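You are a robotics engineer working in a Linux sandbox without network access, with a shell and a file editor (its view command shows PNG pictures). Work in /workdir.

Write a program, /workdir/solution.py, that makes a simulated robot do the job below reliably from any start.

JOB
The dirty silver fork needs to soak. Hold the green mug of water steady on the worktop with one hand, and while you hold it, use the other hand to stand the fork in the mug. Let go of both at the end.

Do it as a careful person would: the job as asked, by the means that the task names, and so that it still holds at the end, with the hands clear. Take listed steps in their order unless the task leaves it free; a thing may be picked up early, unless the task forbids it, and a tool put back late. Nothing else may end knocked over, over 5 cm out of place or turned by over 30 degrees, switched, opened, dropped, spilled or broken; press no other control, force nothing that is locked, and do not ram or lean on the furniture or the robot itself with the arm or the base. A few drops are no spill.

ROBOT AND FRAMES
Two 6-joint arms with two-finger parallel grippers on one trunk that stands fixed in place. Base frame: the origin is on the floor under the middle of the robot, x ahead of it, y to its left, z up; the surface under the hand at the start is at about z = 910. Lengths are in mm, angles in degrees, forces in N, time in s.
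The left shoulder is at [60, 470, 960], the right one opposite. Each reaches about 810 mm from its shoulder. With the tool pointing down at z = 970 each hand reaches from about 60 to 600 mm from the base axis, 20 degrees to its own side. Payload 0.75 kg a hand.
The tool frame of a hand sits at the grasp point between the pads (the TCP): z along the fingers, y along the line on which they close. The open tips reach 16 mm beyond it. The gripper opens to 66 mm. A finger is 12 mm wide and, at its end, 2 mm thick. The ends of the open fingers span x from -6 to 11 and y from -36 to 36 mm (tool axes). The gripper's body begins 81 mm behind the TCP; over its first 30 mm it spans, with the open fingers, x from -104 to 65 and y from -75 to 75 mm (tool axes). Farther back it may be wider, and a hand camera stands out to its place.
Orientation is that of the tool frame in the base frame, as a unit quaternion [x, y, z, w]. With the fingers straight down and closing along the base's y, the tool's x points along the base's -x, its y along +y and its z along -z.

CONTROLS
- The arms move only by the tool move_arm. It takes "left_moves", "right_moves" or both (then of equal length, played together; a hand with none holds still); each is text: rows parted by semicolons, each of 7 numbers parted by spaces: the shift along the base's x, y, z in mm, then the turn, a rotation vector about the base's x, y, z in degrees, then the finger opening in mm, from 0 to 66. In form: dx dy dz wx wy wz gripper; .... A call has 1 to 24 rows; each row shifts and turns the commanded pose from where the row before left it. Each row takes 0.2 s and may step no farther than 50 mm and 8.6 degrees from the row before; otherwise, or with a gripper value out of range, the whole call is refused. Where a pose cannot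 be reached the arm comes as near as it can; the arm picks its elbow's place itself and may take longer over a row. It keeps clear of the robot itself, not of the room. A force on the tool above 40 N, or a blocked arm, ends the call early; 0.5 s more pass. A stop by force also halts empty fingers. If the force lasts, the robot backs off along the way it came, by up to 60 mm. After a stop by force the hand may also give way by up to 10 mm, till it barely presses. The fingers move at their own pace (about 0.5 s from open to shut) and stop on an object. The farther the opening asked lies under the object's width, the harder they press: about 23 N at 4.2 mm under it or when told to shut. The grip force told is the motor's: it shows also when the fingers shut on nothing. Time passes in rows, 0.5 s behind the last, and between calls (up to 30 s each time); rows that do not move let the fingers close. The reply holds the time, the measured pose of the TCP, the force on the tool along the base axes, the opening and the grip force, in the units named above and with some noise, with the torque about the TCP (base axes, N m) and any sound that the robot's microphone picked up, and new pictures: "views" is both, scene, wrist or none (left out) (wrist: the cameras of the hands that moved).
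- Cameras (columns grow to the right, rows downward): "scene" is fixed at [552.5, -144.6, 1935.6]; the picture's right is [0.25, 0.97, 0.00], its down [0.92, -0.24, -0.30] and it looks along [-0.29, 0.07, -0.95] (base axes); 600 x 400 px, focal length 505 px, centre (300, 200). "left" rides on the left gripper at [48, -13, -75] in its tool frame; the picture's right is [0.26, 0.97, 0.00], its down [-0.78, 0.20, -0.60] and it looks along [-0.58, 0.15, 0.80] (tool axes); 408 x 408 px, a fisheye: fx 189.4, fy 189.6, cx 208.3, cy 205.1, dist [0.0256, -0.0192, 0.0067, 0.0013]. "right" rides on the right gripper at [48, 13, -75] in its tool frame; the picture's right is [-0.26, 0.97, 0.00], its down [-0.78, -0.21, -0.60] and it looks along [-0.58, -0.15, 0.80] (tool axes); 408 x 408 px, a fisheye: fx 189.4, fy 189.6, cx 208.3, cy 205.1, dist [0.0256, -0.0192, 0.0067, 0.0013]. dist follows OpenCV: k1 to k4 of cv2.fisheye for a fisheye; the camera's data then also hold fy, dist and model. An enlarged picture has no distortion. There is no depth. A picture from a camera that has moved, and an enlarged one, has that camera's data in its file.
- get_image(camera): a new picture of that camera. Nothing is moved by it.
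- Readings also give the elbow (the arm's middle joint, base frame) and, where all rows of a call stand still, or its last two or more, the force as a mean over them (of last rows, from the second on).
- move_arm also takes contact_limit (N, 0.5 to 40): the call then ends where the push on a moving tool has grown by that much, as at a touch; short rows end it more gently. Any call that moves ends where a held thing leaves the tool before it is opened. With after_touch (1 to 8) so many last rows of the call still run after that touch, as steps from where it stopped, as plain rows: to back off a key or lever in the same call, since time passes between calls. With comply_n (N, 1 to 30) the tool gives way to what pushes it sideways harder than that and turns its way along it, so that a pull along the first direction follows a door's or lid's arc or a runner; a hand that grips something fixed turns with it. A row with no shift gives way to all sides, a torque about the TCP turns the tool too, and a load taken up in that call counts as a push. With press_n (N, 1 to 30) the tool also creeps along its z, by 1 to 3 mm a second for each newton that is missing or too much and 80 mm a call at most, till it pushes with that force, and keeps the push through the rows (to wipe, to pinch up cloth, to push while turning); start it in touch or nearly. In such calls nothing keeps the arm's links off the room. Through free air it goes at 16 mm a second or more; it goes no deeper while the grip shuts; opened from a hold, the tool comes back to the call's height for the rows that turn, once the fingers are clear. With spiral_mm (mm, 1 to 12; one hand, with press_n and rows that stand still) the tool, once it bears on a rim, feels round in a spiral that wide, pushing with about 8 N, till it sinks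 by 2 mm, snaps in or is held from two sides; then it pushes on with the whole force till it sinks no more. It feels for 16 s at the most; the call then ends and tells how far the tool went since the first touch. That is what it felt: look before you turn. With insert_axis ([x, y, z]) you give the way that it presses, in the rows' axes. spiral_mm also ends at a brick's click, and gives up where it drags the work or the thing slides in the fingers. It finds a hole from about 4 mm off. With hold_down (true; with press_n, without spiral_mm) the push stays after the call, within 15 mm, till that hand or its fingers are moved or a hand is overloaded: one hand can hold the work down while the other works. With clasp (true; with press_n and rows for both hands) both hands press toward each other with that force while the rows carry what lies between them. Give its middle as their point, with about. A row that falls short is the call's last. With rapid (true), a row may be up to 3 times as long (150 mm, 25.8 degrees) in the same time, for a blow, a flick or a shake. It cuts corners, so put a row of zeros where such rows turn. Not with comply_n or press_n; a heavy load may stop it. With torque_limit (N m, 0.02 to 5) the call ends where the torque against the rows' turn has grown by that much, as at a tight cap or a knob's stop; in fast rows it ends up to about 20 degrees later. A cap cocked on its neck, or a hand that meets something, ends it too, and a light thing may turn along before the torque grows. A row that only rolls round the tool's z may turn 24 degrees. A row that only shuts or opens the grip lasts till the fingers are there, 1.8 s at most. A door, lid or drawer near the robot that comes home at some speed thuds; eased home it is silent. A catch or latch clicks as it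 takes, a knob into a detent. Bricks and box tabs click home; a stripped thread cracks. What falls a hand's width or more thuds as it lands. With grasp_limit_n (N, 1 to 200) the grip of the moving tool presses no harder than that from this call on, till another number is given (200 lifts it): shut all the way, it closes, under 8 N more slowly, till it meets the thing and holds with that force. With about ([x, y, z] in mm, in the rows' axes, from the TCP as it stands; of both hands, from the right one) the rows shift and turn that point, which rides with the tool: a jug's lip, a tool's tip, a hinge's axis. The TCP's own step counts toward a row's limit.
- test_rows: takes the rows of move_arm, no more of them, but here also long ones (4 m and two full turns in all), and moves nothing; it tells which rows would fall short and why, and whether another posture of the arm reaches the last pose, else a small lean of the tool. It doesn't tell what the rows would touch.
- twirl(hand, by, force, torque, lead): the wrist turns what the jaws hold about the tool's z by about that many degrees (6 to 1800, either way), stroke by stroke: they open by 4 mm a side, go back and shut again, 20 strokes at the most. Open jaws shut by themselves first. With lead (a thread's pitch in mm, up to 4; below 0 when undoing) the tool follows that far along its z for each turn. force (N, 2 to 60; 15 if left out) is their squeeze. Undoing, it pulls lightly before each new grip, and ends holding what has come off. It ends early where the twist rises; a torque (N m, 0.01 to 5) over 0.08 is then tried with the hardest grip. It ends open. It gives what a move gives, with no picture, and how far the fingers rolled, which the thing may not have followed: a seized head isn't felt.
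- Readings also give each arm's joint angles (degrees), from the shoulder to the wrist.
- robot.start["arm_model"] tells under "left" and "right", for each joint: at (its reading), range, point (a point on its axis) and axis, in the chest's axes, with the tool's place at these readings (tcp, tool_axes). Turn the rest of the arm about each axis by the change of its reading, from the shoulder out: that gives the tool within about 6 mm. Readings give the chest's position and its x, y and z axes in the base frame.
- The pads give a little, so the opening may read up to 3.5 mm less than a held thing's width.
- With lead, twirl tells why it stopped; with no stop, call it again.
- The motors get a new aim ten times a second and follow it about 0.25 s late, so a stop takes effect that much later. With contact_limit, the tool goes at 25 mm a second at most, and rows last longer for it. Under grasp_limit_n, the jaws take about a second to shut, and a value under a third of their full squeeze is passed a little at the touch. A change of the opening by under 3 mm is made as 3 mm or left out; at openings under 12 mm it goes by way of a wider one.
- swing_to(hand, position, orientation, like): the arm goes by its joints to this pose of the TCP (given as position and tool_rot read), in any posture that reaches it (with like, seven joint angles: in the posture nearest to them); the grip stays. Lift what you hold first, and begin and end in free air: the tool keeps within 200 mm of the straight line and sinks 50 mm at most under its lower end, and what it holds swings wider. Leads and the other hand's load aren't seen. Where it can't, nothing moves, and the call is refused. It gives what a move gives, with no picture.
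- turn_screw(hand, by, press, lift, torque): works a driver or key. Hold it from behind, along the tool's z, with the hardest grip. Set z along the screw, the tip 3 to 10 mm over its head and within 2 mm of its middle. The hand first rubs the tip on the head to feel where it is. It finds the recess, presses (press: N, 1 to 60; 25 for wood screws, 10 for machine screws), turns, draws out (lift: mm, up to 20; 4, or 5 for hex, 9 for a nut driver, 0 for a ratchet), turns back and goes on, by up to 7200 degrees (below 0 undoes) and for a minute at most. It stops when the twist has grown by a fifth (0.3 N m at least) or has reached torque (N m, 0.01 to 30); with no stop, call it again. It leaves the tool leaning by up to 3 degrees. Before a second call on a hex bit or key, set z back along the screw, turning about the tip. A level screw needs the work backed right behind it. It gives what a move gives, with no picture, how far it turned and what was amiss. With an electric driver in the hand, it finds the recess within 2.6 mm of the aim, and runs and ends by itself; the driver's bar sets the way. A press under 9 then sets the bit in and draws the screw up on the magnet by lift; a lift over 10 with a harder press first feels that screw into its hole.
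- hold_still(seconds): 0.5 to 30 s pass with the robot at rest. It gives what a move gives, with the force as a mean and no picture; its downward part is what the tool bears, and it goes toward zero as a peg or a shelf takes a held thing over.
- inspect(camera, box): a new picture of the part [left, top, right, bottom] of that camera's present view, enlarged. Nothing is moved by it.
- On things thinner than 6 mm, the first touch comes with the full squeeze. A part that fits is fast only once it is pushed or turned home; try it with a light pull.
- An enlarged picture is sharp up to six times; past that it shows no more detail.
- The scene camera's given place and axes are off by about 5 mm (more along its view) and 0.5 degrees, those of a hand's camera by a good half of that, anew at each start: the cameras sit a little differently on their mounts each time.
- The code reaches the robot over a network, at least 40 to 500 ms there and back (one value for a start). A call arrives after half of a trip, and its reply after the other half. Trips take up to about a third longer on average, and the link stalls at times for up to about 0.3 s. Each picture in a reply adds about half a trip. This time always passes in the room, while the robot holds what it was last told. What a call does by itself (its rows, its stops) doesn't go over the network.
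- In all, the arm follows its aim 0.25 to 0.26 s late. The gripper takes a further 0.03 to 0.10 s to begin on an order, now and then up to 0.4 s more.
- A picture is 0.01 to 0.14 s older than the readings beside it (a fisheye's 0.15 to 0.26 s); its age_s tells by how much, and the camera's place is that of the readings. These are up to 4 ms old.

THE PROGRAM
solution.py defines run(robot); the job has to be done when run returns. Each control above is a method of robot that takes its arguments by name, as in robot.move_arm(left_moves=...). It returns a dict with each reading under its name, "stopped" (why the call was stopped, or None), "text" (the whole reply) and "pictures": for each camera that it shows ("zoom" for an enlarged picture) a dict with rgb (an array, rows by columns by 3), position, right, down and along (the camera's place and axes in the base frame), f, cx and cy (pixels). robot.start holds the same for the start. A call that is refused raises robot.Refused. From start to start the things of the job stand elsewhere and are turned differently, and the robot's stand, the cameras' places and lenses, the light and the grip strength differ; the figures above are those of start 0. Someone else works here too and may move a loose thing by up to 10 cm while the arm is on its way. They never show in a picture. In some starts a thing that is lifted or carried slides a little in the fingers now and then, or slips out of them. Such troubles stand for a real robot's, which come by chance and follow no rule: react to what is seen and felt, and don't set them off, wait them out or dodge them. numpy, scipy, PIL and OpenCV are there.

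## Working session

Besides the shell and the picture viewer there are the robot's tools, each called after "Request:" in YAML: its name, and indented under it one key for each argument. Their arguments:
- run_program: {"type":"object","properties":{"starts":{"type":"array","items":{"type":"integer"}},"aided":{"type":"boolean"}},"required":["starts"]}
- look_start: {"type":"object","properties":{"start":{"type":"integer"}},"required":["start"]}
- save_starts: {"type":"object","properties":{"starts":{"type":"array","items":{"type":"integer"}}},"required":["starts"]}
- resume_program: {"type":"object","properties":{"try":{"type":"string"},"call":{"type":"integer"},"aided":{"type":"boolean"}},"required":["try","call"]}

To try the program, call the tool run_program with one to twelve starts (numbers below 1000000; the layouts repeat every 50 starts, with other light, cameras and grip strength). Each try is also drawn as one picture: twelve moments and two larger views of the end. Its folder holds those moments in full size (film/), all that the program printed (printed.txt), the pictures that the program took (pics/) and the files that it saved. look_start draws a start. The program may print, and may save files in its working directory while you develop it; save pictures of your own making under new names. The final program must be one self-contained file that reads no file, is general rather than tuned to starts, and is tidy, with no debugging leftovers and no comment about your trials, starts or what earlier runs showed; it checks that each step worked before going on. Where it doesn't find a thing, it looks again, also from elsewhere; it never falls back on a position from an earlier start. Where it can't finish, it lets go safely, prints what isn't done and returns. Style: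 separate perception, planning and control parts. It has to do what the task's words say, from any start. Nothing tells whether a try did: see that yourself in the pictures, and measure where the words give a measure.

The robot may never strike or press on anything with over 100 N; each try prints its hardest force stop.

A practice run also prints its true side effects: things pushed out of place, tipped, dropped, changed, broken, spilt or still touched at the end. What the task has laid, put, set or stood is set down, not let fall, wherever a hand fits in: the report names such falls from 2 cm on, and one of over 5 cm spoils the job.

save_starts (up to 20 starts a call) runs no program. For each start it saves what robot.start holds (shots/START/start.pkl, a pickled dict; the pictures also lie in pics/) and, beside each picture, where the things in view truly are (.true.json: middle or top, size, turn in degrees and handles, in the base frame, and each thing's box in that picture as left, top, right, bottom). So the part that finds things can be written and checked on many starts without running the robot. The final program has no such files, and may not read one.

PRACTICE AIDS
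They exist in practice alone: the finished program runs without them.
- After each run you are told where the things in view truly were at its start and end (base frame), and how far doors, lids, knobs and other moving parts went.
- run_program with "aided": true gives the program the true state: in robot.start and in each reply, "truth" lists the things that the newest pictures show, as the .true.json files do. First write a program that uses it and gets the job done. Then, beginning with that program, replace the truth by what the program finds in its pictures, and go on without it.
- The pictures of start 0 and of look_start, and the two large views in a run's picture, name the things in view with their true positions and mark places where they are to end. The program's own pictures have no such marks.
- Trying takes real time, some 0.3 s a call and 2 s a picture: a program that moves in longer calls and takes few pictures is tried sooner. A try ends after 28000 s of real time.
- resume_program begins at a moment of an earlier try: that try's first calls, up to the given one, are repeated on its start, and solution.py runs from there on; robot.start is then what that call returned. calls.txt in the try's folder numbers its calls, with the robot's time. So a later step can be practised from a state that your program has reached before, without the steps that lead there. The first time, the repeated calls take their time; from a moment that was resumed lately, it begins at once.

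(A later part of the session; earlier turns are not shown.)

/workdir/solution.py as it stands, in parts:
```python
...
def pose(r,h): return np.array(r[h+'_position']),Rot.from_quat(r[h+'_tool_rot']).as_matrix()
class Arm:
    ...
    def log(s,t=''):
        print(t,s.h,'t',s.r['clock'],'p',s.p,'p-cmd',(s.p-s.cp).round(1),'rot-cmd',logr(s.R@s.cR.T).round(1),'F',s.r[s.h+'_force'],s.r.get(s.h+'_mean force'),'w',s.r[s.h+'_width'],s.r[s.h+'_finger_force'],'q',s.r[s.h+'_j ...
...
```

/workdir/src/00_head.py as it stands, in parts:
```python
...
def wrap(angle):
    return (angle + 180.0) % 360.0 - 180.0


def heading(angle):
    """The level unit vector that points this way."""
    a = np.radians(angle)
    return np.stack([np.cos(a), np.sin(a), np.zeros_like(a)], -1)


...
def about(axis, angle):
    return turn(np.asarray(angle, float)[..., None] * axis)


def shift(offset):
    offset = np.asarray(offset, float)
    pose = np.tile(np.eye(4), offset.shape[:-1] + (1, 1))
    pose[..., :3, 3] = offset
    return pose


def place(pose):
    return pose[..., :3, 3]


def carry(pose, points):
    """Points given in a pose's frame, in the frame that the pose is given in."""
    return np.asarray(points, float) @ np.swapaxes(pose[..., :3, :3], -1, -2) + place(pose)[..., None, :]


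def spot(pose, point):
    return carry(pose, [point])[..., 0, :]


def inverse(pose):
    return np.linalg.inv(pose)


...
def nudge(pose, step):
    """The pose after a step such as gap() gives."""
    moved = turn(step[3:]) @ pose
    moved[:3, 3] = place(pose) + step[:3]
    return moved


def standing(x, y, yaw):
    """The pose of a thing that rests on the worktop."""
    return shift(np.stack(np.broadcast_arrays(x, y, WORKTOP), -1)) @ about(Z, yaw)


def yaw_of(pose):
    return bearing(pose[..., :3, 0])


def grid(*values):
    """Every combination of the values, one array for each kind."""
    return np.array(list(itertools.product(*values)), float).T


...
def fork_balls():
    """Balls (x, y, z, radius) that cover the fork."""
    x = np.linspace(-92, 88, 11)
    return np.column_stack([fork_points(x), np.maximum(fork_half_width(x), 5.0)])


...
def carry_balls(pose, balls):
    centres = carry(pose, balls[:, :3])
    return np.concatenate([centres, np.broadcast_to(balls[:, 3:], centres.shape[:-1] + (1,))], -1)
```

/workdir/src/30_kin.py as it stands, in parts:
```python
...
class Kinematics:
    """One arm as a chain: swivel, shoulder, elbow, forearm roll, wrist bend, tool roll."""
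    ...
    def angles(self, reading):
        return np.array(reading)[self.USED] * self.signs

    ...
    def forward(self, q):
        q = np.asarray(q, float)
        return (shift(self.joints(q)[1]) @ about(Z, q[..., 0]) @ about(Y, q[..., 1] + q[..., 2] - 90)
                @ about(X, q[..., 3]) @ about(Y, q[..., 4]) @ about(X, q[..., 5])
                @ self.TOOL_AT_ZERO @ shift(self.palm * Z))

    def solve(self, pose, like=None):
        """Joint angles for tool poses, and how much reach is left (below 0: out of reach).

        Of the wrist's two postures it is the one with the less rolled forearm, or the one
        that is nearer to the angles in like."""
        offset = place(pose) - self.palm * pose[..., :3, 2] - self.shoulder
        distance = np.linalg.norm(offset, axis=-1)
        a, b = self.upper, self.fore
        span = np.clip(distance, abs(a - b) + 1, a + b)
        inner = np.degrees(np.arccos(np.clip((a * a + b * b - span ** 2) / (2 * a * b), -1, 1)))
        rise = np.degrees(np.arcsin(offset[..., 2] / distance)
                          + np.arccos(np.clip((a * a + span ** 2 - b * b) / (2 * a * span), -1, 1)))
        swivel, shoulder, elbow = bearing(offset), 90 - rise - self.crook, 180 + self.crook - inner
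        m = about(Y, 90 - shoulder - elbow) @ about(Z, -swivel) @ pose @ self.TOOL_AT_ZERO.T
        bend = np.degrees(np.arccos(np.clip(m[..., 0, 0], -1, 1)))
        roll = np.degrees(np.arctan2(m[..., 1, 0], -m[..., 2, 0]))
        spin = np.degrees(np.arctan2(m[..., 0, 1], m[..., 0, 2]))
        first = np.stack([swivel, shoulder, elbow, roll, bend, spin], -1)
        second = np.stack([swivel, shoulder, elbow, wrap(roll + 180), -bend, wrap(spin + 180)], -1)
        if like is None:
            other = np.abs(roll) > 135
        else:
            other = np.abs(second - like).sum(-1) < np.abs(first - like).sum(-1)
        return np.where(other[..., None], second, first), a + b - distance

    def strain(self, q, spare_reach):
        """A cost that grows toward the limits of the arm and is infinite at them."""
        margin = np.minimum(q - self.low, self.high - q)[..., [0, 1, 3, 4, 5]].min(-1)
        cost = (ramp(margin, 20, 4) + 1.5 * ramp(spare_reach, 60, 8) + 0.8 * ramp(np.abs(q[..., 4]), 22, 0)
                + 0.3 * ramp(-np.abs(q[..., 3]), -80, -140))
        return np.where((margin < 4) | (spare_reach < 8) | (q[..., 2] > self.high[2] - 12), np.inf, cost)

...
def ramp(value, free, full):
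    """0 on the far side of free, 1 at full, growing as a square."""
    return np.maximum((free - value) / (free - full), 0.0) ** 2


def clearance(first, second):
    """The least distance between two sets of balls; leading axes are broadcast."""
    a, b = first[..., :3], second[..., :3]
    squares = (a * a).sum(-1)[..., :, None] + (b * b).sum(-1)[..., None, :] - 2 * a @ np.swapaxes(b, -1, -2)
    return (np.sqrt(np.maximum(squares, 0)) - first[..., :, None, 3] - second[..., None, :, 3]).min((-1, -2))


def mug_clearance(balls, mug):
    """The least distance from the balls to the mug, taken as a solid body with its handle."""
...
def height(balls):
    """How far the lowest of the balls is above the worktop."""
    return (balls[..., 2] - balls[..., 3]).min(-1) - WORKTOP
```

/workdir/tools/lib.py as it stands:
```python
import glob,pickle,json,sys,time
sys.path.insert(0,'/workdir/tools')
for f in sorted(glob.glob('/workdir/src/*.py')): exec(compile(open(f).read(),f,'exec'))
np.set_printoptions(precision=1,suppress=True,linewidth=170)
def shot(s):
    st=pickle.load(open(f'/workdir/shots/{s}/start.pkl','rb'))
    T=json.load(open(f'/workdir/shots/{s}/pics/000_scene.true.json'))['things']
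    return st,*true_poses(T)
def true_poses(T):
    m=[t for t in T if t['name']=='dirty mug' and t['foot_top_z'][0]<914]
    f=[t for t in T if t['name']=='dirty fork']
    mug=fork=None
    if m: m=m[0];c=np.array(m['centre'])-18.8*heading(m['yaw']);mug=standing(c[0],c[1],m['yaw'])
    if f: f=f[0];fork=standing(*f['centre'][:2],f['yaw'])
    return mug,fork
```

```bash
cd /workdir; cat > src/31_plan.py <<'E'
# ---- The ways to take the fork, to hold the mug and to stand the fork in it ----------

FORK_OPENING = 34.0                     # how far the fingers are open round the fork
MUG_OPENING = {True: 44.0, False: 32.0}  # round the mug's handle (True), or round its wall
MUG_GRIP_WIDTH = {True: HANDLE_WIDTH, False: 6.0}
BACK_OFF = 65.0                         # from how far back a hand looks at what it is to take
HOVER = 22.0                            # how high the tines wait above the rim
DEPTH = MUG_HEIGHT - MUG_FLOOR


def other(hand):
    return HANDS[1 - HANDS.index(hand)]


def fork_grip(along, pitch, cant, flip):
    """The tool's pose in the fork's frame, with the finger ends down at the worktop.

    along: where the fingers cross the handle; pitch: the angle from the tines' direction down
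    to the fingers'; cant: the lean to the side; flip: 180 turns the camera to the other side."""
    tool = about(X, cant) @ about(Y, pitch) @ Kinematics.TOOL_AT_ZERO @ about(Z, flip)
    slope = np.abs(tool[..., 2, 0])
    tips = np.stack(np.broadcast_arrays(
        along + 3 * tool[..., 0, 2], 0.0, TIP_HALF_WIDTH * slope + 5 * np.abs(tool[..., 2, 1])), -1)
    return shift(tips) @ tool @ shift(-TIP_REACH * Z)


def mug_grips():
    """Tool poses in the mug's frame that hold it: poses, costs, and whether it is by the handle."""
    slope, swing, flip = grid((25, 35, 45, 55, 65, 78, 90), (-36, -24, -12, 0, 12, 24, 36), (0, 180))
    arc = np.minimum(slope, 58)
    bar = np.array([52.0, 0, 60.5]) + 21.3 * about(Y, -arc)[..., :3, 0]
    by_handle = (shift(bar) @ about(Z, 180.0) @ about(Y, arc) @ about(Z, swing) @ about(Y, slope - arc)
                 @ Kinematics.TOOL_AT_ZERO @ about(Z, flip) @ shift(-4 * Z))
    handle_cost = 0.5 * (swing / 30) ** 2 + 0.3 * ((slope - 45) / 40) ** 2 + 0.15 * (flip > 0)
    where, side, slope, flip = grid(np.arange(45, 316, 15), (-90, 90), (36, 44, 54, 66, 80), (0, 180))
    wall = (MUG_BORE + 1) * heading(where) + (MUG_HEIGHT - 5) * Z
    by_wall = (shift(wall) @ about(Z, where + side) @ about(Y, slope) @ Kinematics.TOOL_AT_ZERO
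               @ about(Z, flip) @ shift(-4 * Z))
    wall_cost = 1.8 + 0.4 * ((slope - 60) / 20) ** 2 + 0.15 * (flip > 0)
    return (np.concatenate([by_handle, by_wall]), np.concatenate([handle_cost, wall_cost]),
            np.arange(len(by_handle) + len(by_wall)) < len(by_handle))


def fork_in_mug(facing, toward, lean):
    """The fork's pose with its tips on the mug's floor, relative to the middle of the mug's foot.

    It faces one way, and its handle leans toward another way by the angle lean."""
    upright = about(Z, facing) @ about(Y, 90.0 + FORK_RISE) @ shift(-FORK_TIP)
    aside = 0.5 * DEPTH * np.tan(np.radians(lean))
    tips = MUG_FLOOR * Z - np.asarray(aside)[..., None] * heading(toward) + 5 * heading(facing)
    return shift(tips) @ about(heading(toward + 90), lean) @ upright


def fork_on_way(final, rise):
    """The fork's pose when its tips are this far above their final place, and nearer the middle."""
    share = min(rise / DEPTH, 1.0)
    return shift((spot(final, FORK_TIP) - 5 * final[..., :3, 2]) * [-share, -share, 0] + rise * Z) @ final


def backed_off(tool, distance=BACK_OFF):
    return tool @ shift(-distance * Z)


def cheapest(cost, count):
    order = np.argsort(cost)[:count]
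    return order[np.isfinite(cost[order])]


@dataclass
class Holds:
    """Ways to hold the mug, one in each row."""
    grips: np.ndarray
    costs: np.ndarray
    by_handle: np.ndarray
    balls: np.ndarray     # of the arm that holds
    leaving: np.ndarray   # of that arm as it lets go and backs off


@dataclass
class Finish:
    """How the job is ended, once the fork is in a hand."""
    cost: float
    hold: np.ndarray      # the holding tool in the mug's frame
    by_handle: bool
    final: np.ndarray     # the fork, as fork_in_mug gives it
    info: tuple = ()


@dataclass
class Pick:
    """Which hand takes the fork and how; with lay_at, only to lay it there for a better grip."""
    cost: float
    hand: str
    grip: np.ndarray
    lay_at: np.ndarray = None
    info: tuple = ()


class Planner:
    def __init__(self, start):
        self.arms = {hand: Kinematics(hand, start) for hand in HANDS}
        self.worktop = None

    def line(self, hand, poses):
        """Joint angles and the cost for tool poses that are passed in turn (first axis)."""
        arm = self.arms[hand]
        q, spare = arm.solve(poses, like=arm.solve(poses[0])[0])
        jump = np.abs(np.diff(q, axis=0)).max((0, -1))
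        return q, np.where(jump > 100, np.inf, arm.strain(q, spare).max(0) + 0.8 * ramp(-jump, -25, -100))

    def picks(self, hand, tools, mug):
        """The cost of taking the fork, or laying it down, with each of these tool poses."""
        q, cost = self.line(hand, np.stack([tools, backed_off(tools), shift(25 * Z) @ tools]))
        usable = cost < 4
        cost[~usable] = np.inf
        if usable.any():
            balls = self.arms[hand].balls(q[:2, usable], 50.0)
            near, low = mug_clearance(balls, mug).min(0), height(balls[0, :, FINGER_BALLS:])
            cost[usable] += np.where((near < 12) | (low < 8), np.inf,
                                     ramp(near, 45, 12) + 0.7 * ramp(low, 40, 8) + self.worktop.risk(balls[0]))
        return cost

    def holds(self, hand, mug, count=40):
        """The best ways for this hand to hold the mug."""
        arm = self.arms[hand]
        grips, cost, by_handle = mug_grips()
        q, strain = self.line(hand, np.stack([mug @ grips, backed_off(mug @ grips)]))
        balls = np.where(by_handle[:, None, None], *[arm.balls(q[0], MUG_GRIP_WIDTH[k]) for k in (True, False)])
        near, low = mug_clearance(balls[:, FINGER_BALLS:], mug), height(balls[:, FINGER_BALLS:])
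        cost += strain + np.where((near < 12) | (low < 25), np.inf, 0.5 * ramp(low, 70, 25) + self.worktop.risk(balls))
        best = np.concatenate([cheapest(np.where(kind, cost, np.inf), count) for kind in (by_handle, ~by_handle)])
        leaving = np.concatenate(list(arm.balls(q[:, best], MUG_OPENING[False])), -2)
        return Holds(grips[best], cost[best], by_handle[best], balls[best], leaving)

    def finish(self, hand, held, mug, holds, count=50):
        """The best way to stand the fork, which this hand holds at the pose held, in the held mug."""
        arm, foot = self.arms[hand], shift(place(mug))
        facing, side, lean = np.concatenate([
            grid(np.arange(0, 360, 15), (0, 40, -40, 90, -90, 140, -140, 180), (8, 16, 23)),
            grid(np.arange(0, 360, 5), (0,), (27, 31))], 1)
        final = fork_in_mug(facing, facing + side, lean)
        tools = [foot @ fork_on_way(final, rise) @ inverse(held) for rise in (0, DEPTH / 2, DEPTH + HOVER)]
        q, cost = self.line(hand, np.stack([backed_off(tools[0], 45)] + tools))
        cost += 0.5 * ((lean - 19) / 11) ** 2 + 0.4 * np.abs(np.sin(np.radians(side)))
        usable = np.flatnonzero(np.isfinite(cost))
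        if not len(usable) or not len(holds.costs):
            return None
        balls = arm.balls(q[1, usable], FORK_OPENING)
        near, low = mug_clearance(balls, mug), height(balls)
        cost[usable] += np.where((near < 8) | (low < 25), np.inf,
                                 ramp(near, 25, 8) + 0.5 * ramp(low, 80, 25) + self.worktop.risk(balls))
        spread = [cheapest(np.where(facing // 30 == sector, cost, np.inf), 4) for sector in range(12)]
        best = np.unique(np.concatenate(spread + [cheapest(cost, count // 2)]))
        if not len(best):
            return None
        swept = np.concatenate(list(arm.balls(q[1:, best], FORK_OPENING, held)), -2)
        at_rest = foot @ fork_in_mug(facing[best], (facing + side)[best], np.full(len(best), 33.0))
        room = np.stack([clearance(one, holds.balls) for one in swept])
        after = clearance(carry_balls(at_rest, fork_balls()[:5])[:, None], holds.leaving[None])
        total = cost[best, None] + holds.costs + 2 * ramp(room, 35, 8) + ramp(after, 35, 8)
        total[(room < 8) | (after < 8)] = np.inf
        i, j = np.unravel_index(np.argmin(total), total.shape)
        if not np.isfinite(total[i, j]):
            return None
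        k = best[i]
        return Finish(total[i, j], holds.grips[j], bool(holds.by_handle[j]), final[k], ('H' if holds.by_handle[j] else 'W', int(facing[k]), int(side[k]), int(lean[k]), round(float(room[i, j])), round(float(holds.costs[j]), 1), round(float(cost[k]), 1)))

    def useful_grips(self, mug):
        """The grips on the fork with which the job can be ended: (cost, hand, along, pitch, flip)."""
        found = []
        for hand in HANDS:
            holds = self.holds(other(hand), mug)
            for along, pitches, extra in ((-40, (48, 60, 75, 90, 105), 0.0), (-62, (44, 52, 62), 0.8)):
                for pitch, flip in itertools.product(pitches, (180, 0)):
                    finish = self.finish(hand, inverse(fork_grip(along, pitch, 0.0, flip)), mug, holds)
                    if finish:
                        found.append((finish.cost + extra + 0.2 * (flip == 0), hand, along, pitch, flip, finish.info))
                if found and min(found)[0] < 1.5:
                    break
        return sorted(found)

    def pick(self, fork, mug, may_lay=True):
        """The best way to take the fork from where it lies, or None."""
        grips = self.useful_grips(mug)
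        options = []
        cants = np.array([0.0, -5, 5, -10, 10, -15, 15])
        for cost, hand, along, pitch, flip, info in grips:
            tools = fork_grip(along, pitch, cants, flip)
            costs = cost + self.picks(hand, fork @ tools, mug) + (cants / 10) ** 2 * (0.8 if along > -50 else 2.0)
            options.append(Pick(costs.min(), hand, tools[costs.argmin()], None, (along, pitch, flip, int(cants[costs.argmin()])) + info))
        if grips and may_lay and min(o.cost for o in options) > grips[0][0] + 1.5:
            options += self.detours(fork, mug, grips[:6])
        return min((o for o in options if np.isfinite(o.cost)), key=lambda o: o.cost, default=None)

    def detours(self, fork, mug, grips):
        """Ways to lay the fork where one of these grips can take it."""
        x, y, yaw = grid(np.arange(290, 560, 30), np.arange(-330, 331, 30), np.arange(0, 360, 20))
        spots = standing(x, y, yaw)
        balls = carry_balls(spots, fork_balls())
        free = (self.worktop.room(balls, apart_from=fork) > 25) & (mug_clearance(balls, mug) > 50)
        spots = spots[free]
        if not len(spots):
            return []
        then = np.min([cost + self.picks(hand, spots @ fork_grip(along, pitch, 0.0, flip), mug)
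                       for cost, hand, along, pitch, flip, _ in grips], 0)
        then += 1.5 + np.linalg.norm(place(spots) - place(fork), axis=-1) / 600
        best = cheapest(then, 400)
        spots, then = spots[best], then[best]
        along, pitch, cant, flip = grid((-25, 0), (48, 60, 75, 90, 105, 120, 132), (-27, -18, -9, 0, 9, 18, 27), (0, 180))
        tools = fork_grip(along, pitch, cant, flip)
        options = []
        for hand in HANDS:
            first = self.picks(hand, fork @ tools, mug) + (cant / np.where(along < -10, 12, 22)) ** 2 + 0.1 * (along > -10)
            for k in cheapest(first, 24 if len(spots) else 0):
                total = first[k] + then + self.picks(hand, spots @ tools[k], mug)
                q = self.arms[hand].solve(np.concatenate([[fork], spots]) @ tools[k])[0]
                total += np.abs(q[1:] - q[0]).max(-1) / 300
                options.append(Pick(total.min(), hand, tools[k], spots[total.argmin()], ('lay', along[k], pitch[k], cant[k], flip[k], round(first[k], 1), round(then[total.argmin()], 1))))
        return options

    def route(self, hand, start, goal, opening, mug, others, held=None):
        """Joint angles from start to goal that keep the arm, and the fork in it, clear of things."""
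        arm = self.arms[hand]

        def room(q):
            balls = arm.balls(q, opening, held)
            return np.stack([height(balls), mug_clearance(balls, mug), clearance(balls, others),
                             self.worktop.headroom(balls)], -1)

        def trouble(path):
            wanted = np.minimum(room(path[[0, -1]]), 45.0) - 3
            sweep = np.cumsum(np.linalg.norm(np.diff(path, axis=0, prepend=path[:1]) * [2, 2, 2, 1, 1, 1], axis=-1))
            ease = np.minimum(wanted[0] + 0.6 * sweep[:, None], wanted[1] + 0.6 * (sweep[-1] - sweep[:, None]))
            lack = np.maximum(np.minimum(ease, 45.0) - room(path), 0).max(0)
            tool = arm.forward(path)
            cost = lack @ [1, 1, 1, 0.3] + sweep[-1] / 40 + max(place(tool)[:, 2].max() - WORKTOP - 330, 0) / 10
            if held is not None:
                cost += np.maximum(self.worktop.front + 60 - place(tool @ held)[:, 0], 0).max() / 8
            return cost

        def through(*corners):
            legs = [np.linspace(a, b, 2 + int(np.abs(b - a).max() / 4))[1:] for a, b in zip(corners, corners[1:])]
            return np.concatenate([[corners[0]]] + legs)

        def raised(q, by):
            return np.clip(q + by * np.array([0, -1, -0.2, 0, 0, 0]), arm.low + 4, arm.high - 4)

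        paths = [through(start, goal)]
        paths += [through(start, raised((start + goal) / 2, by), goal) for by in (6, 14, 24)]
        paths += [through(start, raised(start, a), raised(goal, b), goal)
                  for a, b in itertools.product((0, 7, 15, 26), repeat=2) if a or b]
        for share, by in itertools.product((0, 1), (0, 10, 22)):
            corner = np.concatenate([(start, goal)[share][:3], (goal, start)[share][3:]])
            paths.append(through(start, raised((start, goal)[0], by), raised(corner, by), raised(goal, by), goal))
        return min(paths, key=trouble)


E
cat > /tmp/a.py <<'E'
import sys;sys.path.insert(0,'/workdir/tools')
from lib import *
class W:
    front=280
    def risk(s,b): return np.zeros(b.shape[:-2])
    def room(s,b,apart_from=None): return (b[...,0]-b[...,3]).min(-1)-280
    def headroom(s,b): return np.full(b.shape[:-2],99.)
for s in range(40):
    st,mug,fork=shot(s);t=time.time();P=Planner(st);P.worktop=W()
    p=P.pick(fork,mug)
    print(s,f'{time.time()-t:.1f}s',None if p is None else (round(float(p.cost),1),p.hand,[x if isinstance(x,str) else float(x) for x in p.info],None if p.lay_at is None else (place(p.lay_at)[:2],int(yaw_of(p.lay_at)))))
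E
sed -i 's/            other = np.abs(roll) > 135/            swap = np.abs(roll) > 135/; s/            other = np.abs(second - like)/            swap = np.abs(second - like)/; s/np.where(other\[..., None\], second, first)/np.where(swap[..., None], second, first)/' src/30_kin.py
python3 - <<'E'
import re
s=open('/workdir/src/30_kin.py').read()
s=s.replace('''    a, b = first[..., :3], second[..., :3]
''','''    middle = np.array([450.0, 0.0, 1000.0, 0.0])
    first, second = (first - middle).astype(np.float32), (second - middle).astype(np.float32)
    a, b = first[..., :3], second[..., :3]
''').replace("ramp(spare_reach, 60, 8)","ramp(spare_reach, 55, 8)").replace("(spare_reach < 8)","(spare_reach < 5)")
open('/workdir/src/30_kin.py','w').write(s)
E
python3 /tmp/a.py
```

```text
0 0.8s (5.4, 'right', [-40.0, 75.0, 180.0, 10.0, 'W', 225.0, 40.0, 23.0, 8.0, 1.8, 0.4], None)
1 1.4s (2.3, 'right', ['lay', 0.0, 120.0, 0.0, 180.0, 0.1, 1.9], (array([ 410., -180.]), 140))
2 0.3s (8.8, 'left', ['lay', -25.0, 120.0, 0.0, 180.0, 0.0, 8.5], (array([380.,   0.]), 119))
3 0.8s (0.1, 'right', [-40.0, 60.0, 180.0, 0.0, 'H', 210.0, 0.0, 16.0, 42.0, 0.0, 0.1], None)
4 1.2s (0.1, 'right', [-40.0, 60.0, 180.0, 0.0, 'H', 225.0, 0.0, 16.0, 37.0, 0.1, 0.0], None)
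5 0.7s (1.0, 'left', [-40.0, 48.0, 0.0, -5.0, 'H', 90.0, 0.0, 16.0, 36.0, 0.3, 0.1], None)
6 1.1s (0.1, 'right', [-40.0, 60.0, 180.0, 0.0, 'H', 270.0, 0.0, 16.0, 39.0, 0.0, 0.1], None)
7 0.8s (1.4, 'right', [-40.0, 105.0, 180.0, 0.0, 'H', 225.0, 140.0, 16.0, 32.0, 0.3, 1.1], None)
8 1.0s (1.6, 'right', [-40.0, 105.0, 180.0, -5.0, 'H', 255.0, 140.0, 16.0, 27.0, 0.1, 1.0], None)
9 1.2s (0.6, 'right', [-40.0, 90.0, 180.0, 0.0, 'H', 285.0, 180.0, 16.0, 27.0, 0.1, 0.3], None)
10 0.6s (2.3, 'right', ['lay', -25.0, 105.0, 0.0, 180.0, 0.0, 2.0], (array([350., -90.]), -100))
11 1.1s (0.1, 'right', [-40.0, 60.0, 180.0, 0.0, 'H', 270.0, 0.0, 16.0, 38.0, 0.0, 0.1], None)
12 0.9s (2.8, 'left', ['lay', -25.0, 105.0, 0.0, 180.0, 0.0, 2.5], (array([350.,  30.]), 100))
13 0.9s (1.1, 'right', [-40.0, 105.0, 180.0, 0.0, 'H', 225.0, 140.0, 16.0, 35.0, 0.1, 1.0], None)
14 0.9s (1.0, 'left', [-40.0, 48.0, 0.0, 0.0, 'H', 90.0, 0.0, 16.0, 38.0, 0.0, 0.1], None)
15 0.4s (4.2, 'right', ['lay', -25.0, 120.0, 0.0, 180.0, 0.0, 3.9], (array([ 410., -120.]), -40))
16 1.0s (0.4, 'right', [-40.0, 60.0, 180.0, 0.0, 'H', 270.0, 0.0, 16.0, 37.0, 0.3, 0.0], None)
17 0.5s (2.8, 'right', ['lay', -25.0, 60.0, 0.0, 0.0, 0.0, 2.7], (array([350.,  90.]), 80))
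18 0.7s (2.3, 'right', ['lay', -25.0, 60.0, 0.0, 0.0, 0.0, 2.2], (array([350.,  90.]), 80))
19 1.1s (2.8, 'right', ['lay', 0.0, 120.0, 0.0, 180.0, 0.4, 2.3], (array([ 440., -210.]), -120))
20 1.0s (0.1, 'right', [-40.0, 60.0, 180.0, 0.0, 'H', 195.0, 0.0, 16.0, 45.0, 0.0, 0.1], None)
21 0.8s (1.6, 'right', [-40.0, 90.0, 180.0, 0.0, 'H', 225.0, 90.0, 16.0, 28.0, 0.9, 0.5], None)
22 1.3s (2.7, 'right', ['lay', -25.0, 120.0, 0.0, 180.0, 0.0, 2.5], (array([ 410., -180.]), 140))
23 1.0s (0.2, 'right', [-40.0, 60.0, 180.0, 0.0, 'H', 270.0, 0.0, 16.0, 39.0, 0.1, 0.1], None)
24 0.9s (1.2, 'right', [-40.0, 75.0, 180.0, 5.0, 'H', 270.0, 0.0, 16.0, 43.0, 0.4, 0.3], None)
25 1.0s (3.5, 'right', [-40.0, 105.0, 180.0, -5.0, 'H', 210.0, 90.0, 16.0, 27.0, 1.6, 1.4], None)
26 0.9s (1.3, 'right', [-40.0, 60.0, 180.0, 0.0, 'H', 255.0, 0.0, 23.0, 24.0, 0.9, 0.1], None)
27 1.1s (0.2, 'right', [-40.0, 60.0, 180.0, 0.0, 'H', 255.0, 0.0, 16.0, 34.0, 0.1, 0.1], None)
28 0.6s (2.5, 'right', ['lay', -25.0, 105.0, 0.0, 0.0, 0.0, 2.0], (array([410., -90.]), -80))
29 0.9s (2.3, 'right', ['lay', -25.0, 75.0, 0.0, 0.0, 0.0, 1.8], (array([410., -60.]), -19))
30 0.9s (1.7, 'right', [-40.0, 105.0, 180.0, 5.0, 'H', 225.0, 180.0, 16.0, 33.0, 0.4, 0.9], None)
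31 0.7s (0.1, 'right', [-40.0, 60.0, 180.0, 0.0, 'H', 210.0, 0.0, 16.0, 43.0, 0.0, 0.1], None)
32 0.8s (2.3, 'right', [-40.0, 60.0, 180.0, 5.0, 'H', 255.0, 0.0, 23.0, 24.0, 1.5, 0.1], None)
33 0.8s (0.2, 'right', [-40.0, 60.0, 180.0, 0.0, 'H', 255.0, 0.0, 16.0, 40.0, 0.0, 0.1], None)
34 1.4s (1.8, 'right', [-40.0, 105.0, 180.0, -5.0, 'H', 225.0, 180.0, 16.0, 36.0, 0.0, 0.8], None)
35 0.7s (1.5, 'right', [-40.0, 105.0, 180.0, -5.0, 'H', 240.0, 180.0, 8.0, 34.0, 0.0, 1.1], None)
36 0.1s (1.5, 'right', [-40.0, 60.0, 180.0, 0.0, 'H', 245.0, 0.0, 31.0, 36.0, 0.0, 1.3], None)
37 0.6s (2.2, 'right', ['lay', 0.0, 120.0, 0.0, 0.0, 0.1, 1.9], (array([ 440., -180.]), -59))
38 0.3s (0.4, 'right', [-40.0, 60.0, 180.0, 0.0, 'H', 240.0, 0.0, 23.0, 46.0, 0.0, 0.3], None)
39 1.1s (0.1, 'right', [-40.0, 60.0, 180.0, 0.0, 'H', 270.0, 0.0, 16.0, 45.0, 0.0, 0.1], None)
```

```bash
cd /workdir; python3 - <<'E'
s=open('/workdir/src/31_plan.py').read()
a=s.index('def mug_grips');b=s.index('def fork_in_mug')
s=s[:a]+'''def mug_grips():
    """Ways to hold the mug: tool poses in its frame, their costs, and the index of their kind."""
    slope, swing, flip = grid((25, 35, 45, 55, 65, 78, 90), (-36, -24, -12, 0, 12, 24, 36), (0, 180))
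    arc = np.minimum(slope, 58)
    bar = np.array([52.0, 0, 60.5]) + 21.3 * about(Y, -arc)[..., :3, 0]
    astride = (shift(bar) @ about(Z, 180.0) @ about(Y, arc) @ about(Z, swing) @ about(Y, slope - arc), flip,
               0.5 * (swing / 30) ** 2 + 0.3 * ((slope - 45) / 40) ** 2)
    slope, swing, flip = grid((26, 34, 42, 50), (-92, -78, -64, -50, 50, 64, 78, 92), (0, 180))
    through = (shift([72.5, 0, 57.0]) @ about(Z, 180 + swing) @ about(Y, slope), flip,
               0.9 + 0.3 * (swing / 90) ** 2 + 0.3 * ((slope - 30) / 20) ** 2)
    where, side, slope, flip = grid(np.arange(45, 316, 15), (-90, 90), (36, 44, 54, 66, 80), (0, 180))
    wall = (MUG_BORE + 1) * heading(where) + (MUG_HEIGHT - 5) * Z
    pinch = (shift(wall) @ about(Z, where + side) @ about(Y, slope), flip, 1.8 + 0.4 * ((slope - 60) / 20) ** 2)
    kinds = (astride, through, pinch)
    return (np.concatenate([pose @ Kinematics.TOOL_AT_ZERO @ about(Z, flip) @ shift(-4 * Z) for pose, flip, _ in kinds]),
            np.concatenate([cost + 0.15 * (flip > 0) for _, flip, cost in kinds]),
            np.concatenate([np.full(len(cost), k) for k, (_, _, cost) in enumerate(kinds)]))


'''+s[b:]
s=s.replace('''MUG_OPENING = {True: 44.0, False: 32.0}  # round the mug's handle (True), or round its wall
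MUG_GRIP_WIDTH = {True: HANDLE_WIDTH, False: 6.0}
''','''HOLD_KINDS = ("astride its handle", "through its handle", "by its wall")
HOLD_OPENINGS = (44.0, 30.0, 30.0)      # how far the fingers are open round the mug, for each kind
HOLD_WIDTHS = (14.0, 10.0, 6.0)
''')
s=s.replace("    by_handle: np.ndarray\n","    kinds: np.ndarray\n").replace("    by_handle: bool\n","    kind: int\n")
s=s.replace("grips, cost, by_handle = mug_grips()","grips, cost, kinds = mug_grips()")
s=s.replace("balls = np.where(by_handle[:, None, None], *[arm.balls(q[0], MUG_GRIP_WIDTH[k]) for k in (True, False)])","balls = np.concatenate([arm.balls(q[0, kinds == k], width) for k, width in enumerate(HOLD_WIDTHS)])")
s=s.replace("np.where(kind, cost, np.inf), count) for kind in (by_handle, ~by_handle)","np.where(kinds == k, cost, np.inf), count) for k in range(len(HOLD_KINDS))")
s=s.replace("MUG_OPENING[False]","30.0").replace("by_handle[best]","kinds[best]").replace("bool(holds.by_handle[j])","int(holds.kinds[j])").replace("'H' if holds.by_handle[j] else 'W'","'HTW'[holds.kinds[j]]")
s=s.replace("(low < 25), np.inf, 0.5 * ramp(low, 70, 25)","(low < 20), np.inf, 0.5 * ramp(low, 60, 20)")
s=s.replace('''        swept = np.concatenate(list(arm.balls(q[1:, best], FORK_OPENING, held)), -2)
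''','''        swept = arm.balls(q[1:, best], FORK_OPENING, held)
        swept[:, :, -len(fork_balls()):, 3] -= 8
        swept = np.concatenate(list(swept), -2)
''').replace("count=40","count=36")
open('/workdir/src/31_plan.py','w').write(s)
E
cat > /tmp/a.py <<'E'
import sys;sys.path.insert(0,'/workdir/tools')
from lib import *
class W:
    front=280
    def risk(s,b): return np.zeros(b.shape[:-2])
    def room(s,b,apart_from=None): return (b[...,0]-b[...,3]).min(-1)-280
    def headroom(s,b): return np.full(b.shape[:-2],99.)
rng=np.random.default_rng(0);C=[]
for s in range(200):
    st,mug,fork=shot(s%40);t=time.time();P=Planner(st);P.worktop=W()
    if s>=40:
        mug=standing(*(place(mug)[:2]+rng.uniform(-25,25,2)),rng.uniform(-180,180));fork=standing(*(place(fork)[:2]+rng.uniform(-25,25,2)),rng.uniform(-180,180))
    p=P.pick(fork,mug);C.append(99 if p is None else p.cost)
    if p is None or p.cost>(3 if s<40 else 5): print(s,place(mug)[:2],int(yaw_of(mug)),place(fork)[:2],int(yaw_of(fork)),None if p is None else (round(float(p.cost),1),p.hand,[x if isinstance(x,str) else float(x) for x in p.info]),[(round(float(g[0]),1),)+g[1:] for g in P.useful_grips(mug)[:1]])
print(np.histogram(C,[0,1,2,3,4,5,7,20,100])[0])
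E
python3 /tmp/a.py
```

```text
2 [582.  212.8] -89 [455.  37.] 173 (7.7, 'left', ['lay', -25.0, 120.0, 0.0, 180.0, 0.0, 7.5]) [(5.9, 'right', -62, 62, 180, ('W', 230, 0, 31, 16, 1.8, 2.3))]
15 [598.7 183.7] 173 [ 505. -110.] -132 (4.2, 'right', ['lay', -25.0, 120.0, 0.0, 180.0, 0.0, 3.9]) [(2.2, 'right', -62, 62, 180, ('H', 230, 0, 31, 35, 0.1, 1.3))]
55 [620.  207.1] -174 [523.2 -85.9] 164 None []
57 [626.5 147.8] -84 [482.9 -16.9] 155 (6.8, 'left', ['lay', 0.0, 120.0, 9.0, 180.0, 0.3, 6.3]) [(4.7, 'right', -40, 60, 180, ('W', 230, 0, 31, 16, 2.1, 1.6))]
82 [606.7 226.9] -5 [451.1  55.9] -148 None []
95 [620.8 168.7] 4 [ 481.2 -126.8] 138 (7.0, 'right', ['lay', 0.0, 120.0, -9.0, 0.0, 0.3, 6.7]) [(5.1, 'right', -62, 62, 180, ('W', 230, 0, 31, 16, 1.8, 1.5))]
122 [584.3 218.4] 39 [449.1  40.3] 174 (6.8, 'left', ['lay', -25.0, 120.0, 0.0, 180.0, 0.0, 6.6]) [(5.0, 'right', -62, 62, 180, ('T', 235, 0, 31, 40, 1.2, 3.0))]
162 [593.5 216.1] 172 [451.   61.4] -30 None []
[76 41 54 15  7  2  2  3]
```

```bash
cd /workdir; df -h . | tail -1
cat > src/40_control.py <<'E'
# ======================================================================================
# Control
# ======================================================================================

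class Arm:
    """Moves one arm. Its joints are soft, so it keeps the commanded pose apart from the read one."""

    ROWS = 24

    def __init__(self, robot, kinematics):
        self.robot, self.kinematics, self.hand = robot, kinematics, kinematics.hand
        self.opening = OPEN
        self.read(robot.start)
        self.aim = self.pose.copy()

    def read(self, reply):
        self.pose = shift(reply[self.hand + "_position"])
        self.pose[:3, :3] = Rotation.from_quat(reply[self.hand + "_tool_rot"]).as_matrix()
        self.q = self.kinematics.angles(reply[self.hand + "_joint angles"])
        self.width = reply[self.hand + "_width"]
        self.squeeze = reply[self.hand + "_finger_force"]

    def balls(self, held=None):
        return self.kinematics.balls(self.q, self.width, held)

    def play(self, aims, **options):
        """Command these poses, one a row. Returns why the arm was stopped, or None."""
        for first in range(0, len(aims), self.ROWS):
            part = list(aims[first:first + self.ROWS])
            steps = [gap(a, b) for a, b in zip([self.aim] + part, part)]
            rows = ";".join(" ".join(f"{v:.3f}" for v in (*step, self.opening)) for step in steps)
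            reply = self.robot.move_arm(**{self.hand + "_moves": rows}, **options)
            self.read(reply)
            self.aim = part[-1]
            if reply["stopped"] or "press_n" in options or any("out of reach" in key for key in reply):
                self.aim = self.pose.copy()
            if reply["stopped"]:
                return reply["stopped"]
        return None

    def sweep(self, poses, pace, **options):
        """Pass through the poses at about pace mm a row, easing in and out."""
        poses = [self.aim] + list(poses)
        steps = np.array([gap(a, b) for a, b in zip(poses, poses[1:])])
        lengths = np.maximum(np.linalg.norm(steps[:, :3], axis=1) / pace,
                             np.linalg.norm(steps[:, 3:], axis=1) / min(pace / 3.5, 5.5)) + 1e-6
        marks = np.concatenate([[0], np.cumsum(lengths)])
        rows = int(np.ceil(marks[-1])) + (2 if marks[-1] > 3 else 0)
        speeds = np.minimum(np.minimum(np.arange(rows) + 0.7, rows - 0.3 - np.arange(rows)) / 2, 1)
        aims = []
        for mark in np.cumsum(speeds) / speeds.sum() * marks[-1]:
            k = min(np.searchsorted(marks, mark, "right") - 1, len(steps) - 1)
            aims.append(nudge(poses[k], steps[k] * (mark - marks[k]) / lengths[k]))
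        return self.play(aims, **options)

    def follow(self, path, pace=28.0):
        """Go along a path of joint angles."""
        return self.sweep(self.kinematics.forward(path[1:]), pace)

    def go(self, goal, pace=15.0, within=1.5):
        """Go straight to the goal and take up what the soft joints leave."""
        return self.sweep([goal], pace) or self.settle(goal, within)

    def settle(self, goal, within=1.5, tries=5):
        for _ in range(tries):
            error = gap(self.pose, goal)
            if np.linalg.norm(error[:3]) < within and np.linalg.norm(error[3:]) < within:
                break
            aim = nudge(self.aim, 0.85 * error)
            if np.linalg.norm(place(aim) - place(self.pose)) > 40:
                break
            stopped = self.sweep([aim], 15.0)
            if stopped:
                return stopped
        return None

    def grip(self, opening, rows=3, **options):
        self.opening = opening
        return self.play([self.aim] * rows, **options)


E
cat > tools/dev.py <<'E'
# ---------------- dev only ----------------
import pickle
class Rec:
    def __init__(s,robot):
        s.r=robot;s.start=robot.start;s.Refused=robot.Refused;s.log=[];s.tag='';s.truth=robot.start.get('truth');s.arms=None;s.seen={}
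        s.keep('start',{},robot.start)
    def keep(s,name,kw,r):
        d={k:v for k,v in r.items() if k not in('pictures','text')}
        d['pictures']={c:{**{k:v for k,v in p.items() if k!='rgb'},'png':cv2.imencode('.png',p['rgb'])[1]} for c,p in r.get('pictures',{}).items()}
        d['call']=name;d['kw']=kw;d['tag']=s.tag
        if s.arms: d['aims']={h:a.aim.copy() for h,a in s.arms.items()};d['poses']={h:a.pose.copy() for h,a in s.arms.items()};d['widths']={h:a.width for h,a in s.arms.items()}
        if r.get('truth'): s.truth=r['truth']
        s.log.append(d)
    def __getattr__(s,name):
        def f(**kw):
            r=getattr(s.r,name)(**kw);s.keep(name,kw,r);return r
        return f
    def note(s,**kw): s.log.append(dict(call='note',tag=s.tag,pictures={},**kw))
    def save(s): pickle.dump(s.log,open('log.pkl','wb'))
def true_mug(T):
    m=[t for t in T if t['name']=='dirty mug' and t['foot_top_z'][0]<914.5]
    if m: m=m[0];c=np.array(m['centre'])-18.8*heading(m['yaw']);return standing(c[0],c[1],m['yaw'])
def true_fork(T):
    f=[t for t in T if t['name']=='dirty fork']
    return f[0] if f else None
np.set_printoptions(precision=1,suppress=True,linewidth=170)
E
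cat > tools/aided1.py <<'E'
class W:
    front=300
    def risk(s,b): return np.zeros(b.shape[:-2])
    def room(s,b,apart_from=None): return (b[...,0]-b[...,3]).min(-1)-300
    def headroom(s,b): return np.full(b.shape[:-2],99.)
def proj(pic,P):
    d=np.asarray(P,float)-pic['position'];x,y,z=d@pic['right'],d@pic['down'],d@pic['along']
    if 'dist' in pic:
        r=np.hypot(x,y)+1e-9;t=np.arctan2(r,z);k=pic['dist'];td=t*(1+k[0]*t**2+k[1]*t**4+k[2]*t**6+k[3]*t**8)
        return np.stack([pic['cx']+pic['f']*td*x/r,pic['cy']+pic['fy']*td*y/r],-1)
    return np.stack([pic['cx']+pic['f']*x/z,pic['cy']+pic['f']*y/z],-1)
def run(robot):
    R=Rec(robot)
    try: aided(R)
    finally: R.save()
def aided(R):
    P=Planner(R.start);P.worktop=W();A={h:Arm(R,P.arms[h]) for h in HANDS};R.arms=A
    scene=R.start['pictures']['scene']
    def zoom(cam,pts,pad,tag):
        R.tag=tag
        pic=scene if cam=='scene' else R.get_image(camera=cam)['pictures'][cam]
        u=proj(pic,pts);H,Wd=pic['rgb'].shape[:2];lo=np.clip(u.min(0)-pad,0,[Wd-20,H-20]);hi=np.clip(u.max(0)+pad,lo+20,[Wd,H])
        R.inspect(camera=cam,box=[int(v) for v in (*lo,*hi)]);R.tag=''
    def mugpts(m): return carry(m,[(x,y,z) for x in(-40,78) for y in(-40,40) for z in (0,95)])
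    def forkpts(f): return carry(f,fork_balls()[:,:3])
    def travel(h,goal,mug,held=None):
        a=A[h];q=P.arms[h].solve(goal)[0]
        st=a.follow(P.route(h,a.q,q,a.width,mug,A[other(h)].balls(),held))
        if st: print('STOP',st)
        if np.abs(a.q-q).max()>10: print('posture off',a.q,q)
        a.settle(goal,3)
    def park(h,mug):
        A[h].opening=OPEN
        travel(h,shift([290,470 if h=='left' else -470,1150])@about(Y,90.)@Kinematics.TOOL_AT_ZERO,mug)
    def truth():
        R.tag='survey';T=R.get_image(camera='scene')['truth'];R.tag='';f=true_fork(T)
        return true_mug(T),standing(*f['centre'][:2],f['yaw'])
    def tf():
        f=true_fork(R.truth);m=true_mug(R.truth)
        return (f and (f['centre'],f['yaw'],f['tilt'],f['foot_top_z']), None if m is None else (place(m)[:2],int(yaw_of(m))))
    mug=true_mug(R.start['truth'])
    for h in HANDS: park(h,mug)
    for attempt in range(4):
        mug,fork=truth()
        zoom('scene',mugpts(mug),8,'scene_mug');zoom('scene',forkpts(fork),12,'scene_fork')
        pk=P.pick(fork,mug);print('plan',pk.cost.round(1),pk.hand,[x if isinstance(x,str) else float(x) for x in pk.info],tf())
        a=A[pk.hand];h=pk.hand;tool=fork@pk.grip
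        travel(h,backed_off(tool),mug)
        zoom(h,forkpts(fork),15,'pre_fork')
        f=true_fork(R.truth)
        if np.linalg.norm(f['centre'][:2]-place(fork)[:2])>5 or abs(wrap(f['yaw']-yaw_of(fork)))>3:
            print('fork moved',tf());park(h,mug);continue
        a.opening=FORK_OPENING
        a.go(shift(14*Z)@tool);zoom(h,forkpts(fork),15,'near_fork')
        R.tag='touch';st=a.sweep([shift(-26*Z)@a.aim],2.0,contact_limit=4);print('touch',st and st[:60],gap(tool,a.pose),R.log[-1][h+'_force'])
        R.tag='close';a.grip(0,rows=4);print('closed',a.width,a.squeeze,gap(tool,a.pose),R.log[-1][h+'_force'],tf())
        held=inverse(pk.grip);R.tag='lift'
        a.aim=a.pose.copy()
        a.go(shift(25*Z)@tool,pace=8,within=4);zoom(h,forkpts(a.pose@held),15,'lifted');print('lifted',a.width,tf())
        if a.width<2: park(h,mug);continue
        if pk.lay_at is None: break
        goal=pk.lay_at@pk.grip
        travel(h,shift(25*Z)@goal,mug,held);a.go(shift(10*Z)@goal)
        st=a.sweep([shift(-20*Z)@a.aim],2.0,contact_limit=4);print('laid',st and st[:30],gap(goal,a.pose),a.width)
        a.grip(30);a.go(backed_off(goal),within=6);print(tf(),place(pk.lay_at),yaw_of(pk.lay_at));park(h,mug)
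    o=other(h);b=A[o]
    fin=P.finish(h,held,mug,P.holds(o,mug));print('finish',fin.info)
    foot=shift(place(mug));way=lambda r:foot@fork_on_way(fin.final,r)@inverse(held)
    R.tag='carry';travel(h,way(DEPTH+HOVER),mug,held);print('hover',a.width,tf())
    R.tag='';travel(o,backed_off(mug@fin.hold),mug)
    R.note(held=held,hand=h,mug=mug,fin=vars(fin))
    zoom(o,mugpts(mug),10,'pre_mug');zoom(o,np.vstack([mugpts(mug),forkpts(a.pose@held)]),10,'pre_both')
    m2=true_mug(R.truth)
    if np.linalg.norm(place(m2)-place(mug))>4: print('mug moved',tf());return
    b.opening=HOLD_OPENINGS[fin.kind];R.tag='approach'
    b.go(backed_off(mug@fin.hold,28));zoom(o,mugpts(mug),10,'near_mug');b.go(mug@fin.hold,pace=8)
    R.tag='hold';b.grip(0,rows=6,grasp_limit_n=12);print('hold',b.width,b.squeeze,tf())
    head=forkpts(a.pose@held)[6:]
    zoom('scene',np.vstack([mugpts(mug),head]),8,'hover_scene');zoom(h,forkpts(a.pose@held),15,'hover_own');zoom(o,np.vstack([mugpts(mug),head]),10,'hover_holder')
    print('want',spot(a.pose@held,[0,0,11]),tf())
    R.tag='down';a.go(way(DEPTH/2),pace=10,within=3);a.go(way(14),pace=8,within=2)
    st=a.sweep([shift(-26*Z)@a.aim],2.0,contact_limit=4);print('floor',st and st[:30],gap(way(0),a.pose),a.width,tf())
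    R.tag='release';a.grip(FORK_OPENING);print('released',tf())
    a.go(backed_off(way(0),50),pace=8,within=6);zoom('scene',mugpts(mug),25,'stood');print('clear',tf())
    b.grip(30);b.go(backed_off(mug@fin.hold),pace=10,within=6)
    R.tag='end';R.get_image(camera='scene');print('end',tf())
E
cat > tools/build.sh <<'E'
#!/bin/bash
cd /workdir; cat src/*.py "$@" > solution.py
E
chmod +x tools/build.sh; tools/build.sh tools/dev.py tools/aided1.py
cat > tools/last.sh <<'E'
#!/bin/bash
cd /workdir; for d in $(ls -d runs/* | tail -${1:-1}); do echo "== $d"; cut -c1-${2:-220} $d/printed.txt; done
E
chmod +x tools/last.sh
```

```text
/dev/vda        252G  1.5G   80G   2% /
```

Request:
run_program:
  starts: [3]
  aided: true

```text
start 3: the program ran to its end; ended at 161 s after 120 calls; force stops 0; side effects: none; picture: runs/006_start3/film.png
truly, at the start (base frame, mm): dirty mug middle [514.0, 119.0, 957.0], turned 100.0 degrees; dirty fork middle [317.0, -101.0, 921.0], turned 44.0 degrees; mug coffee top [517.0, 101.0, 917.0], turned 100.0 degrees; sink stopper middle [285.0, 621.0, 918.0], turned -105.0 degrees; dirty spoon middle [350.0, -436.0, 919.0], turned -90.0 degrees
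truly, at the end (base frame, mm): dirty mug middle [516.0, 118.0, 957.0], turned 100.0 degrees; dirty fork middle [338.0, -165.0, 921.0], turned 47.0 degrees; mug coffee top [519.0, 100.0, 917.0], turned 100.0 degrees; dirty mug middle [540.0, 362.0, 963.0], turned -90.0 degrees; round trivet middle [538.0, 376.0, 913.0], turned -90.0 degrees; disposer button middle [730.0, 325.0, 923.0], slid to -0.0 (shut 0.0, open 6.0); dish rack middle [770.0, -10.0, 973.0], turned -90.0 degrees; washing-up liquid middle [885.0, 265.0, 1014.0], turned -78.0 degrees; lid middle [885.0, 265.0, 1111.0], turned -78.0 degrees; soap dish middle [762.0, 542.0, 920.0], turned -90.0 degrees
truly, parts that move: top drawer slides from 0 (shut) to 475 (open) mm: 0 at the start, 0 to 0 on the way, 0 at the end; dishwasher program dial turns from 0 (shut) to 240 (open) degrees: 0 at the start, 0 to 0 on the way, 0 at the end; second drawer slides from 0 (shut) to 475 (open) mm: 0 at the start, 0 to 0 on the way, 0 at the end; wall cupboard light button slides from 0 (shut) to 2 (open) mm: -0 at the start, -0 to -0 on the way, -0 at the end; disposer button slides from 0 (shut) to 6 (open) mm: -0 at the start, -0 to -0 on the way, -0 at the end
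 0.0, 0.1] (([317.0, -101.0, 921.0], 44.0, 0, [910.0, 932.0]), (array([517.3, 100.5]), 100))
fork moved (([338.0, -165.0, 921.0], 47.0, 0, [910.0, 932.0]), (array([517.3, 100.5]), 100))
plan 0.6 right [-40.0, 60.0, 0.0, 0.0, 'H', 210.0, 0.0, 16.0, 50.0, 0.0, 0.4] (([338.0, -165.0, 921.0], 47.0, 0, [910.0, 932.0]), (array([517.3, 100.5]), 100))
touch stopped in row 5 (right hand): the force on the tool changed [ 1.6  0.9 10.6  0.   0.   0.2] [-4.1, -4.3, -3.4]
closed 0.0 22.8 [ 1.6  1.3 10.9  0.1  0.   0.1] [-5.2, -4.4, -2.2] (([338.0, -165.0, 921.0], 47.0, 0, [910.0, 932.0]), (array([517.3, 100.5]), 100))
lifted 0.0 (([338.0, -165.0, 921.0], 47.0, 0, [910.0, 932.0]), (array([517.3, 100.5]), 100))
plan 0.6 right [-40.0, 60.0, 0.0, 0.0, 'H', 210.0, 0.0, 16.0, 50.0, 0.0, 0.4] (([338.0, -165.0, 921.0], 47.0, 0, [910.0, 932.0]), (array([517.3, 100.5]), 100))
touch stopped in row 5 (right hand): the force on the tool changed [ 2.8  2.1 12.6  0.1 -0.6 -0. ] [0.7, 0.3, -1.7]
closed 0.0 22.5 [ 1.3  1.8 12.   0.1  0.1  0. ] [-5.8, -5.6, -2.9] (([338.0, -165.0, 921.0], 47.0, 0, [910.0, 932.0]), (array([517.3, 100.5]), 100))
lifted 0.0 (([338.0, -165.0, 921.0], 47.0, 0, [910.0, 932.0]), (array([517.3, 100.5]), 100))
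plan 0.6 right [-40.0, 60.0, 0.0, 0.0, 'H', 210.0, 0.0, 16.0, 50.0, 0.0, 0.4] (([338.0, -165.0, 921.0], 47.0, 0, [910.0, 932.0]), (array([517.3, 100.5]), 100))
touch stopped in row 5 (right hand): the force on the tool changed [ 1.7  1.1 11.8 -0.2 -0.2 -0.5] [-2.7, -1.8, -0.7]
closed 0.0 22.7 [ 2.   1.2 12.1 -0.2 -0.3 -0.4] [-2.5, -2.3, -2.2] (([338.0, -165.0, 921.0], 47.0, 0, [910.0, 932.0]), (array([517.3, 100.5]), 100))
lifted 0.0 (([338.0, -165.0, 921.0], 47.0, 0, [910.0, 932.0]), (array([517.3, 100.5]), 100))
finish ('H', 210, 0, 16, 50, 0.0, 0.4)
hover 65.6 (([338.0, -165.0, 921.0], 47.0, 0, [910.0, 932.0]), (array([517.3, 100.5]), 100))
hold 14.4 10.6 (([338.0, -165.0, 921.0], 47.0, 0, [910.0, 932.0]), (array([519.9, 100.4]), 99))
want [ 492.3   88.8 1110.8] (([338.0, -165.0, 921.0], 47.0, 0, [910.0, 932.0]), (array([519.9, 100.4]), 99))
floor stopped in row 5 (right hand): [-2.5  0.9  6.  -0.1  0.3  0.2] 65.6 (([338.0, -165.0, 921.0], 47.0, 0, [910.0, 932.0]), (array([520.9,  99.4]), 99))
released (([338.0, -165.0, 921.0], 47.0, 0, [910.0, 932.0]), (array([520.9,  99.4]), 99))
clear (([338.0, -165.0, 921.0], 47.0, 0, [910.0, 932.0]), (array([521.3,  99.5]), 100))
end (([338.0, -165.0, 921.0], 47.0, 0, [910.0, 932.0]), (array([519.3,  99.5]), 100))
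```

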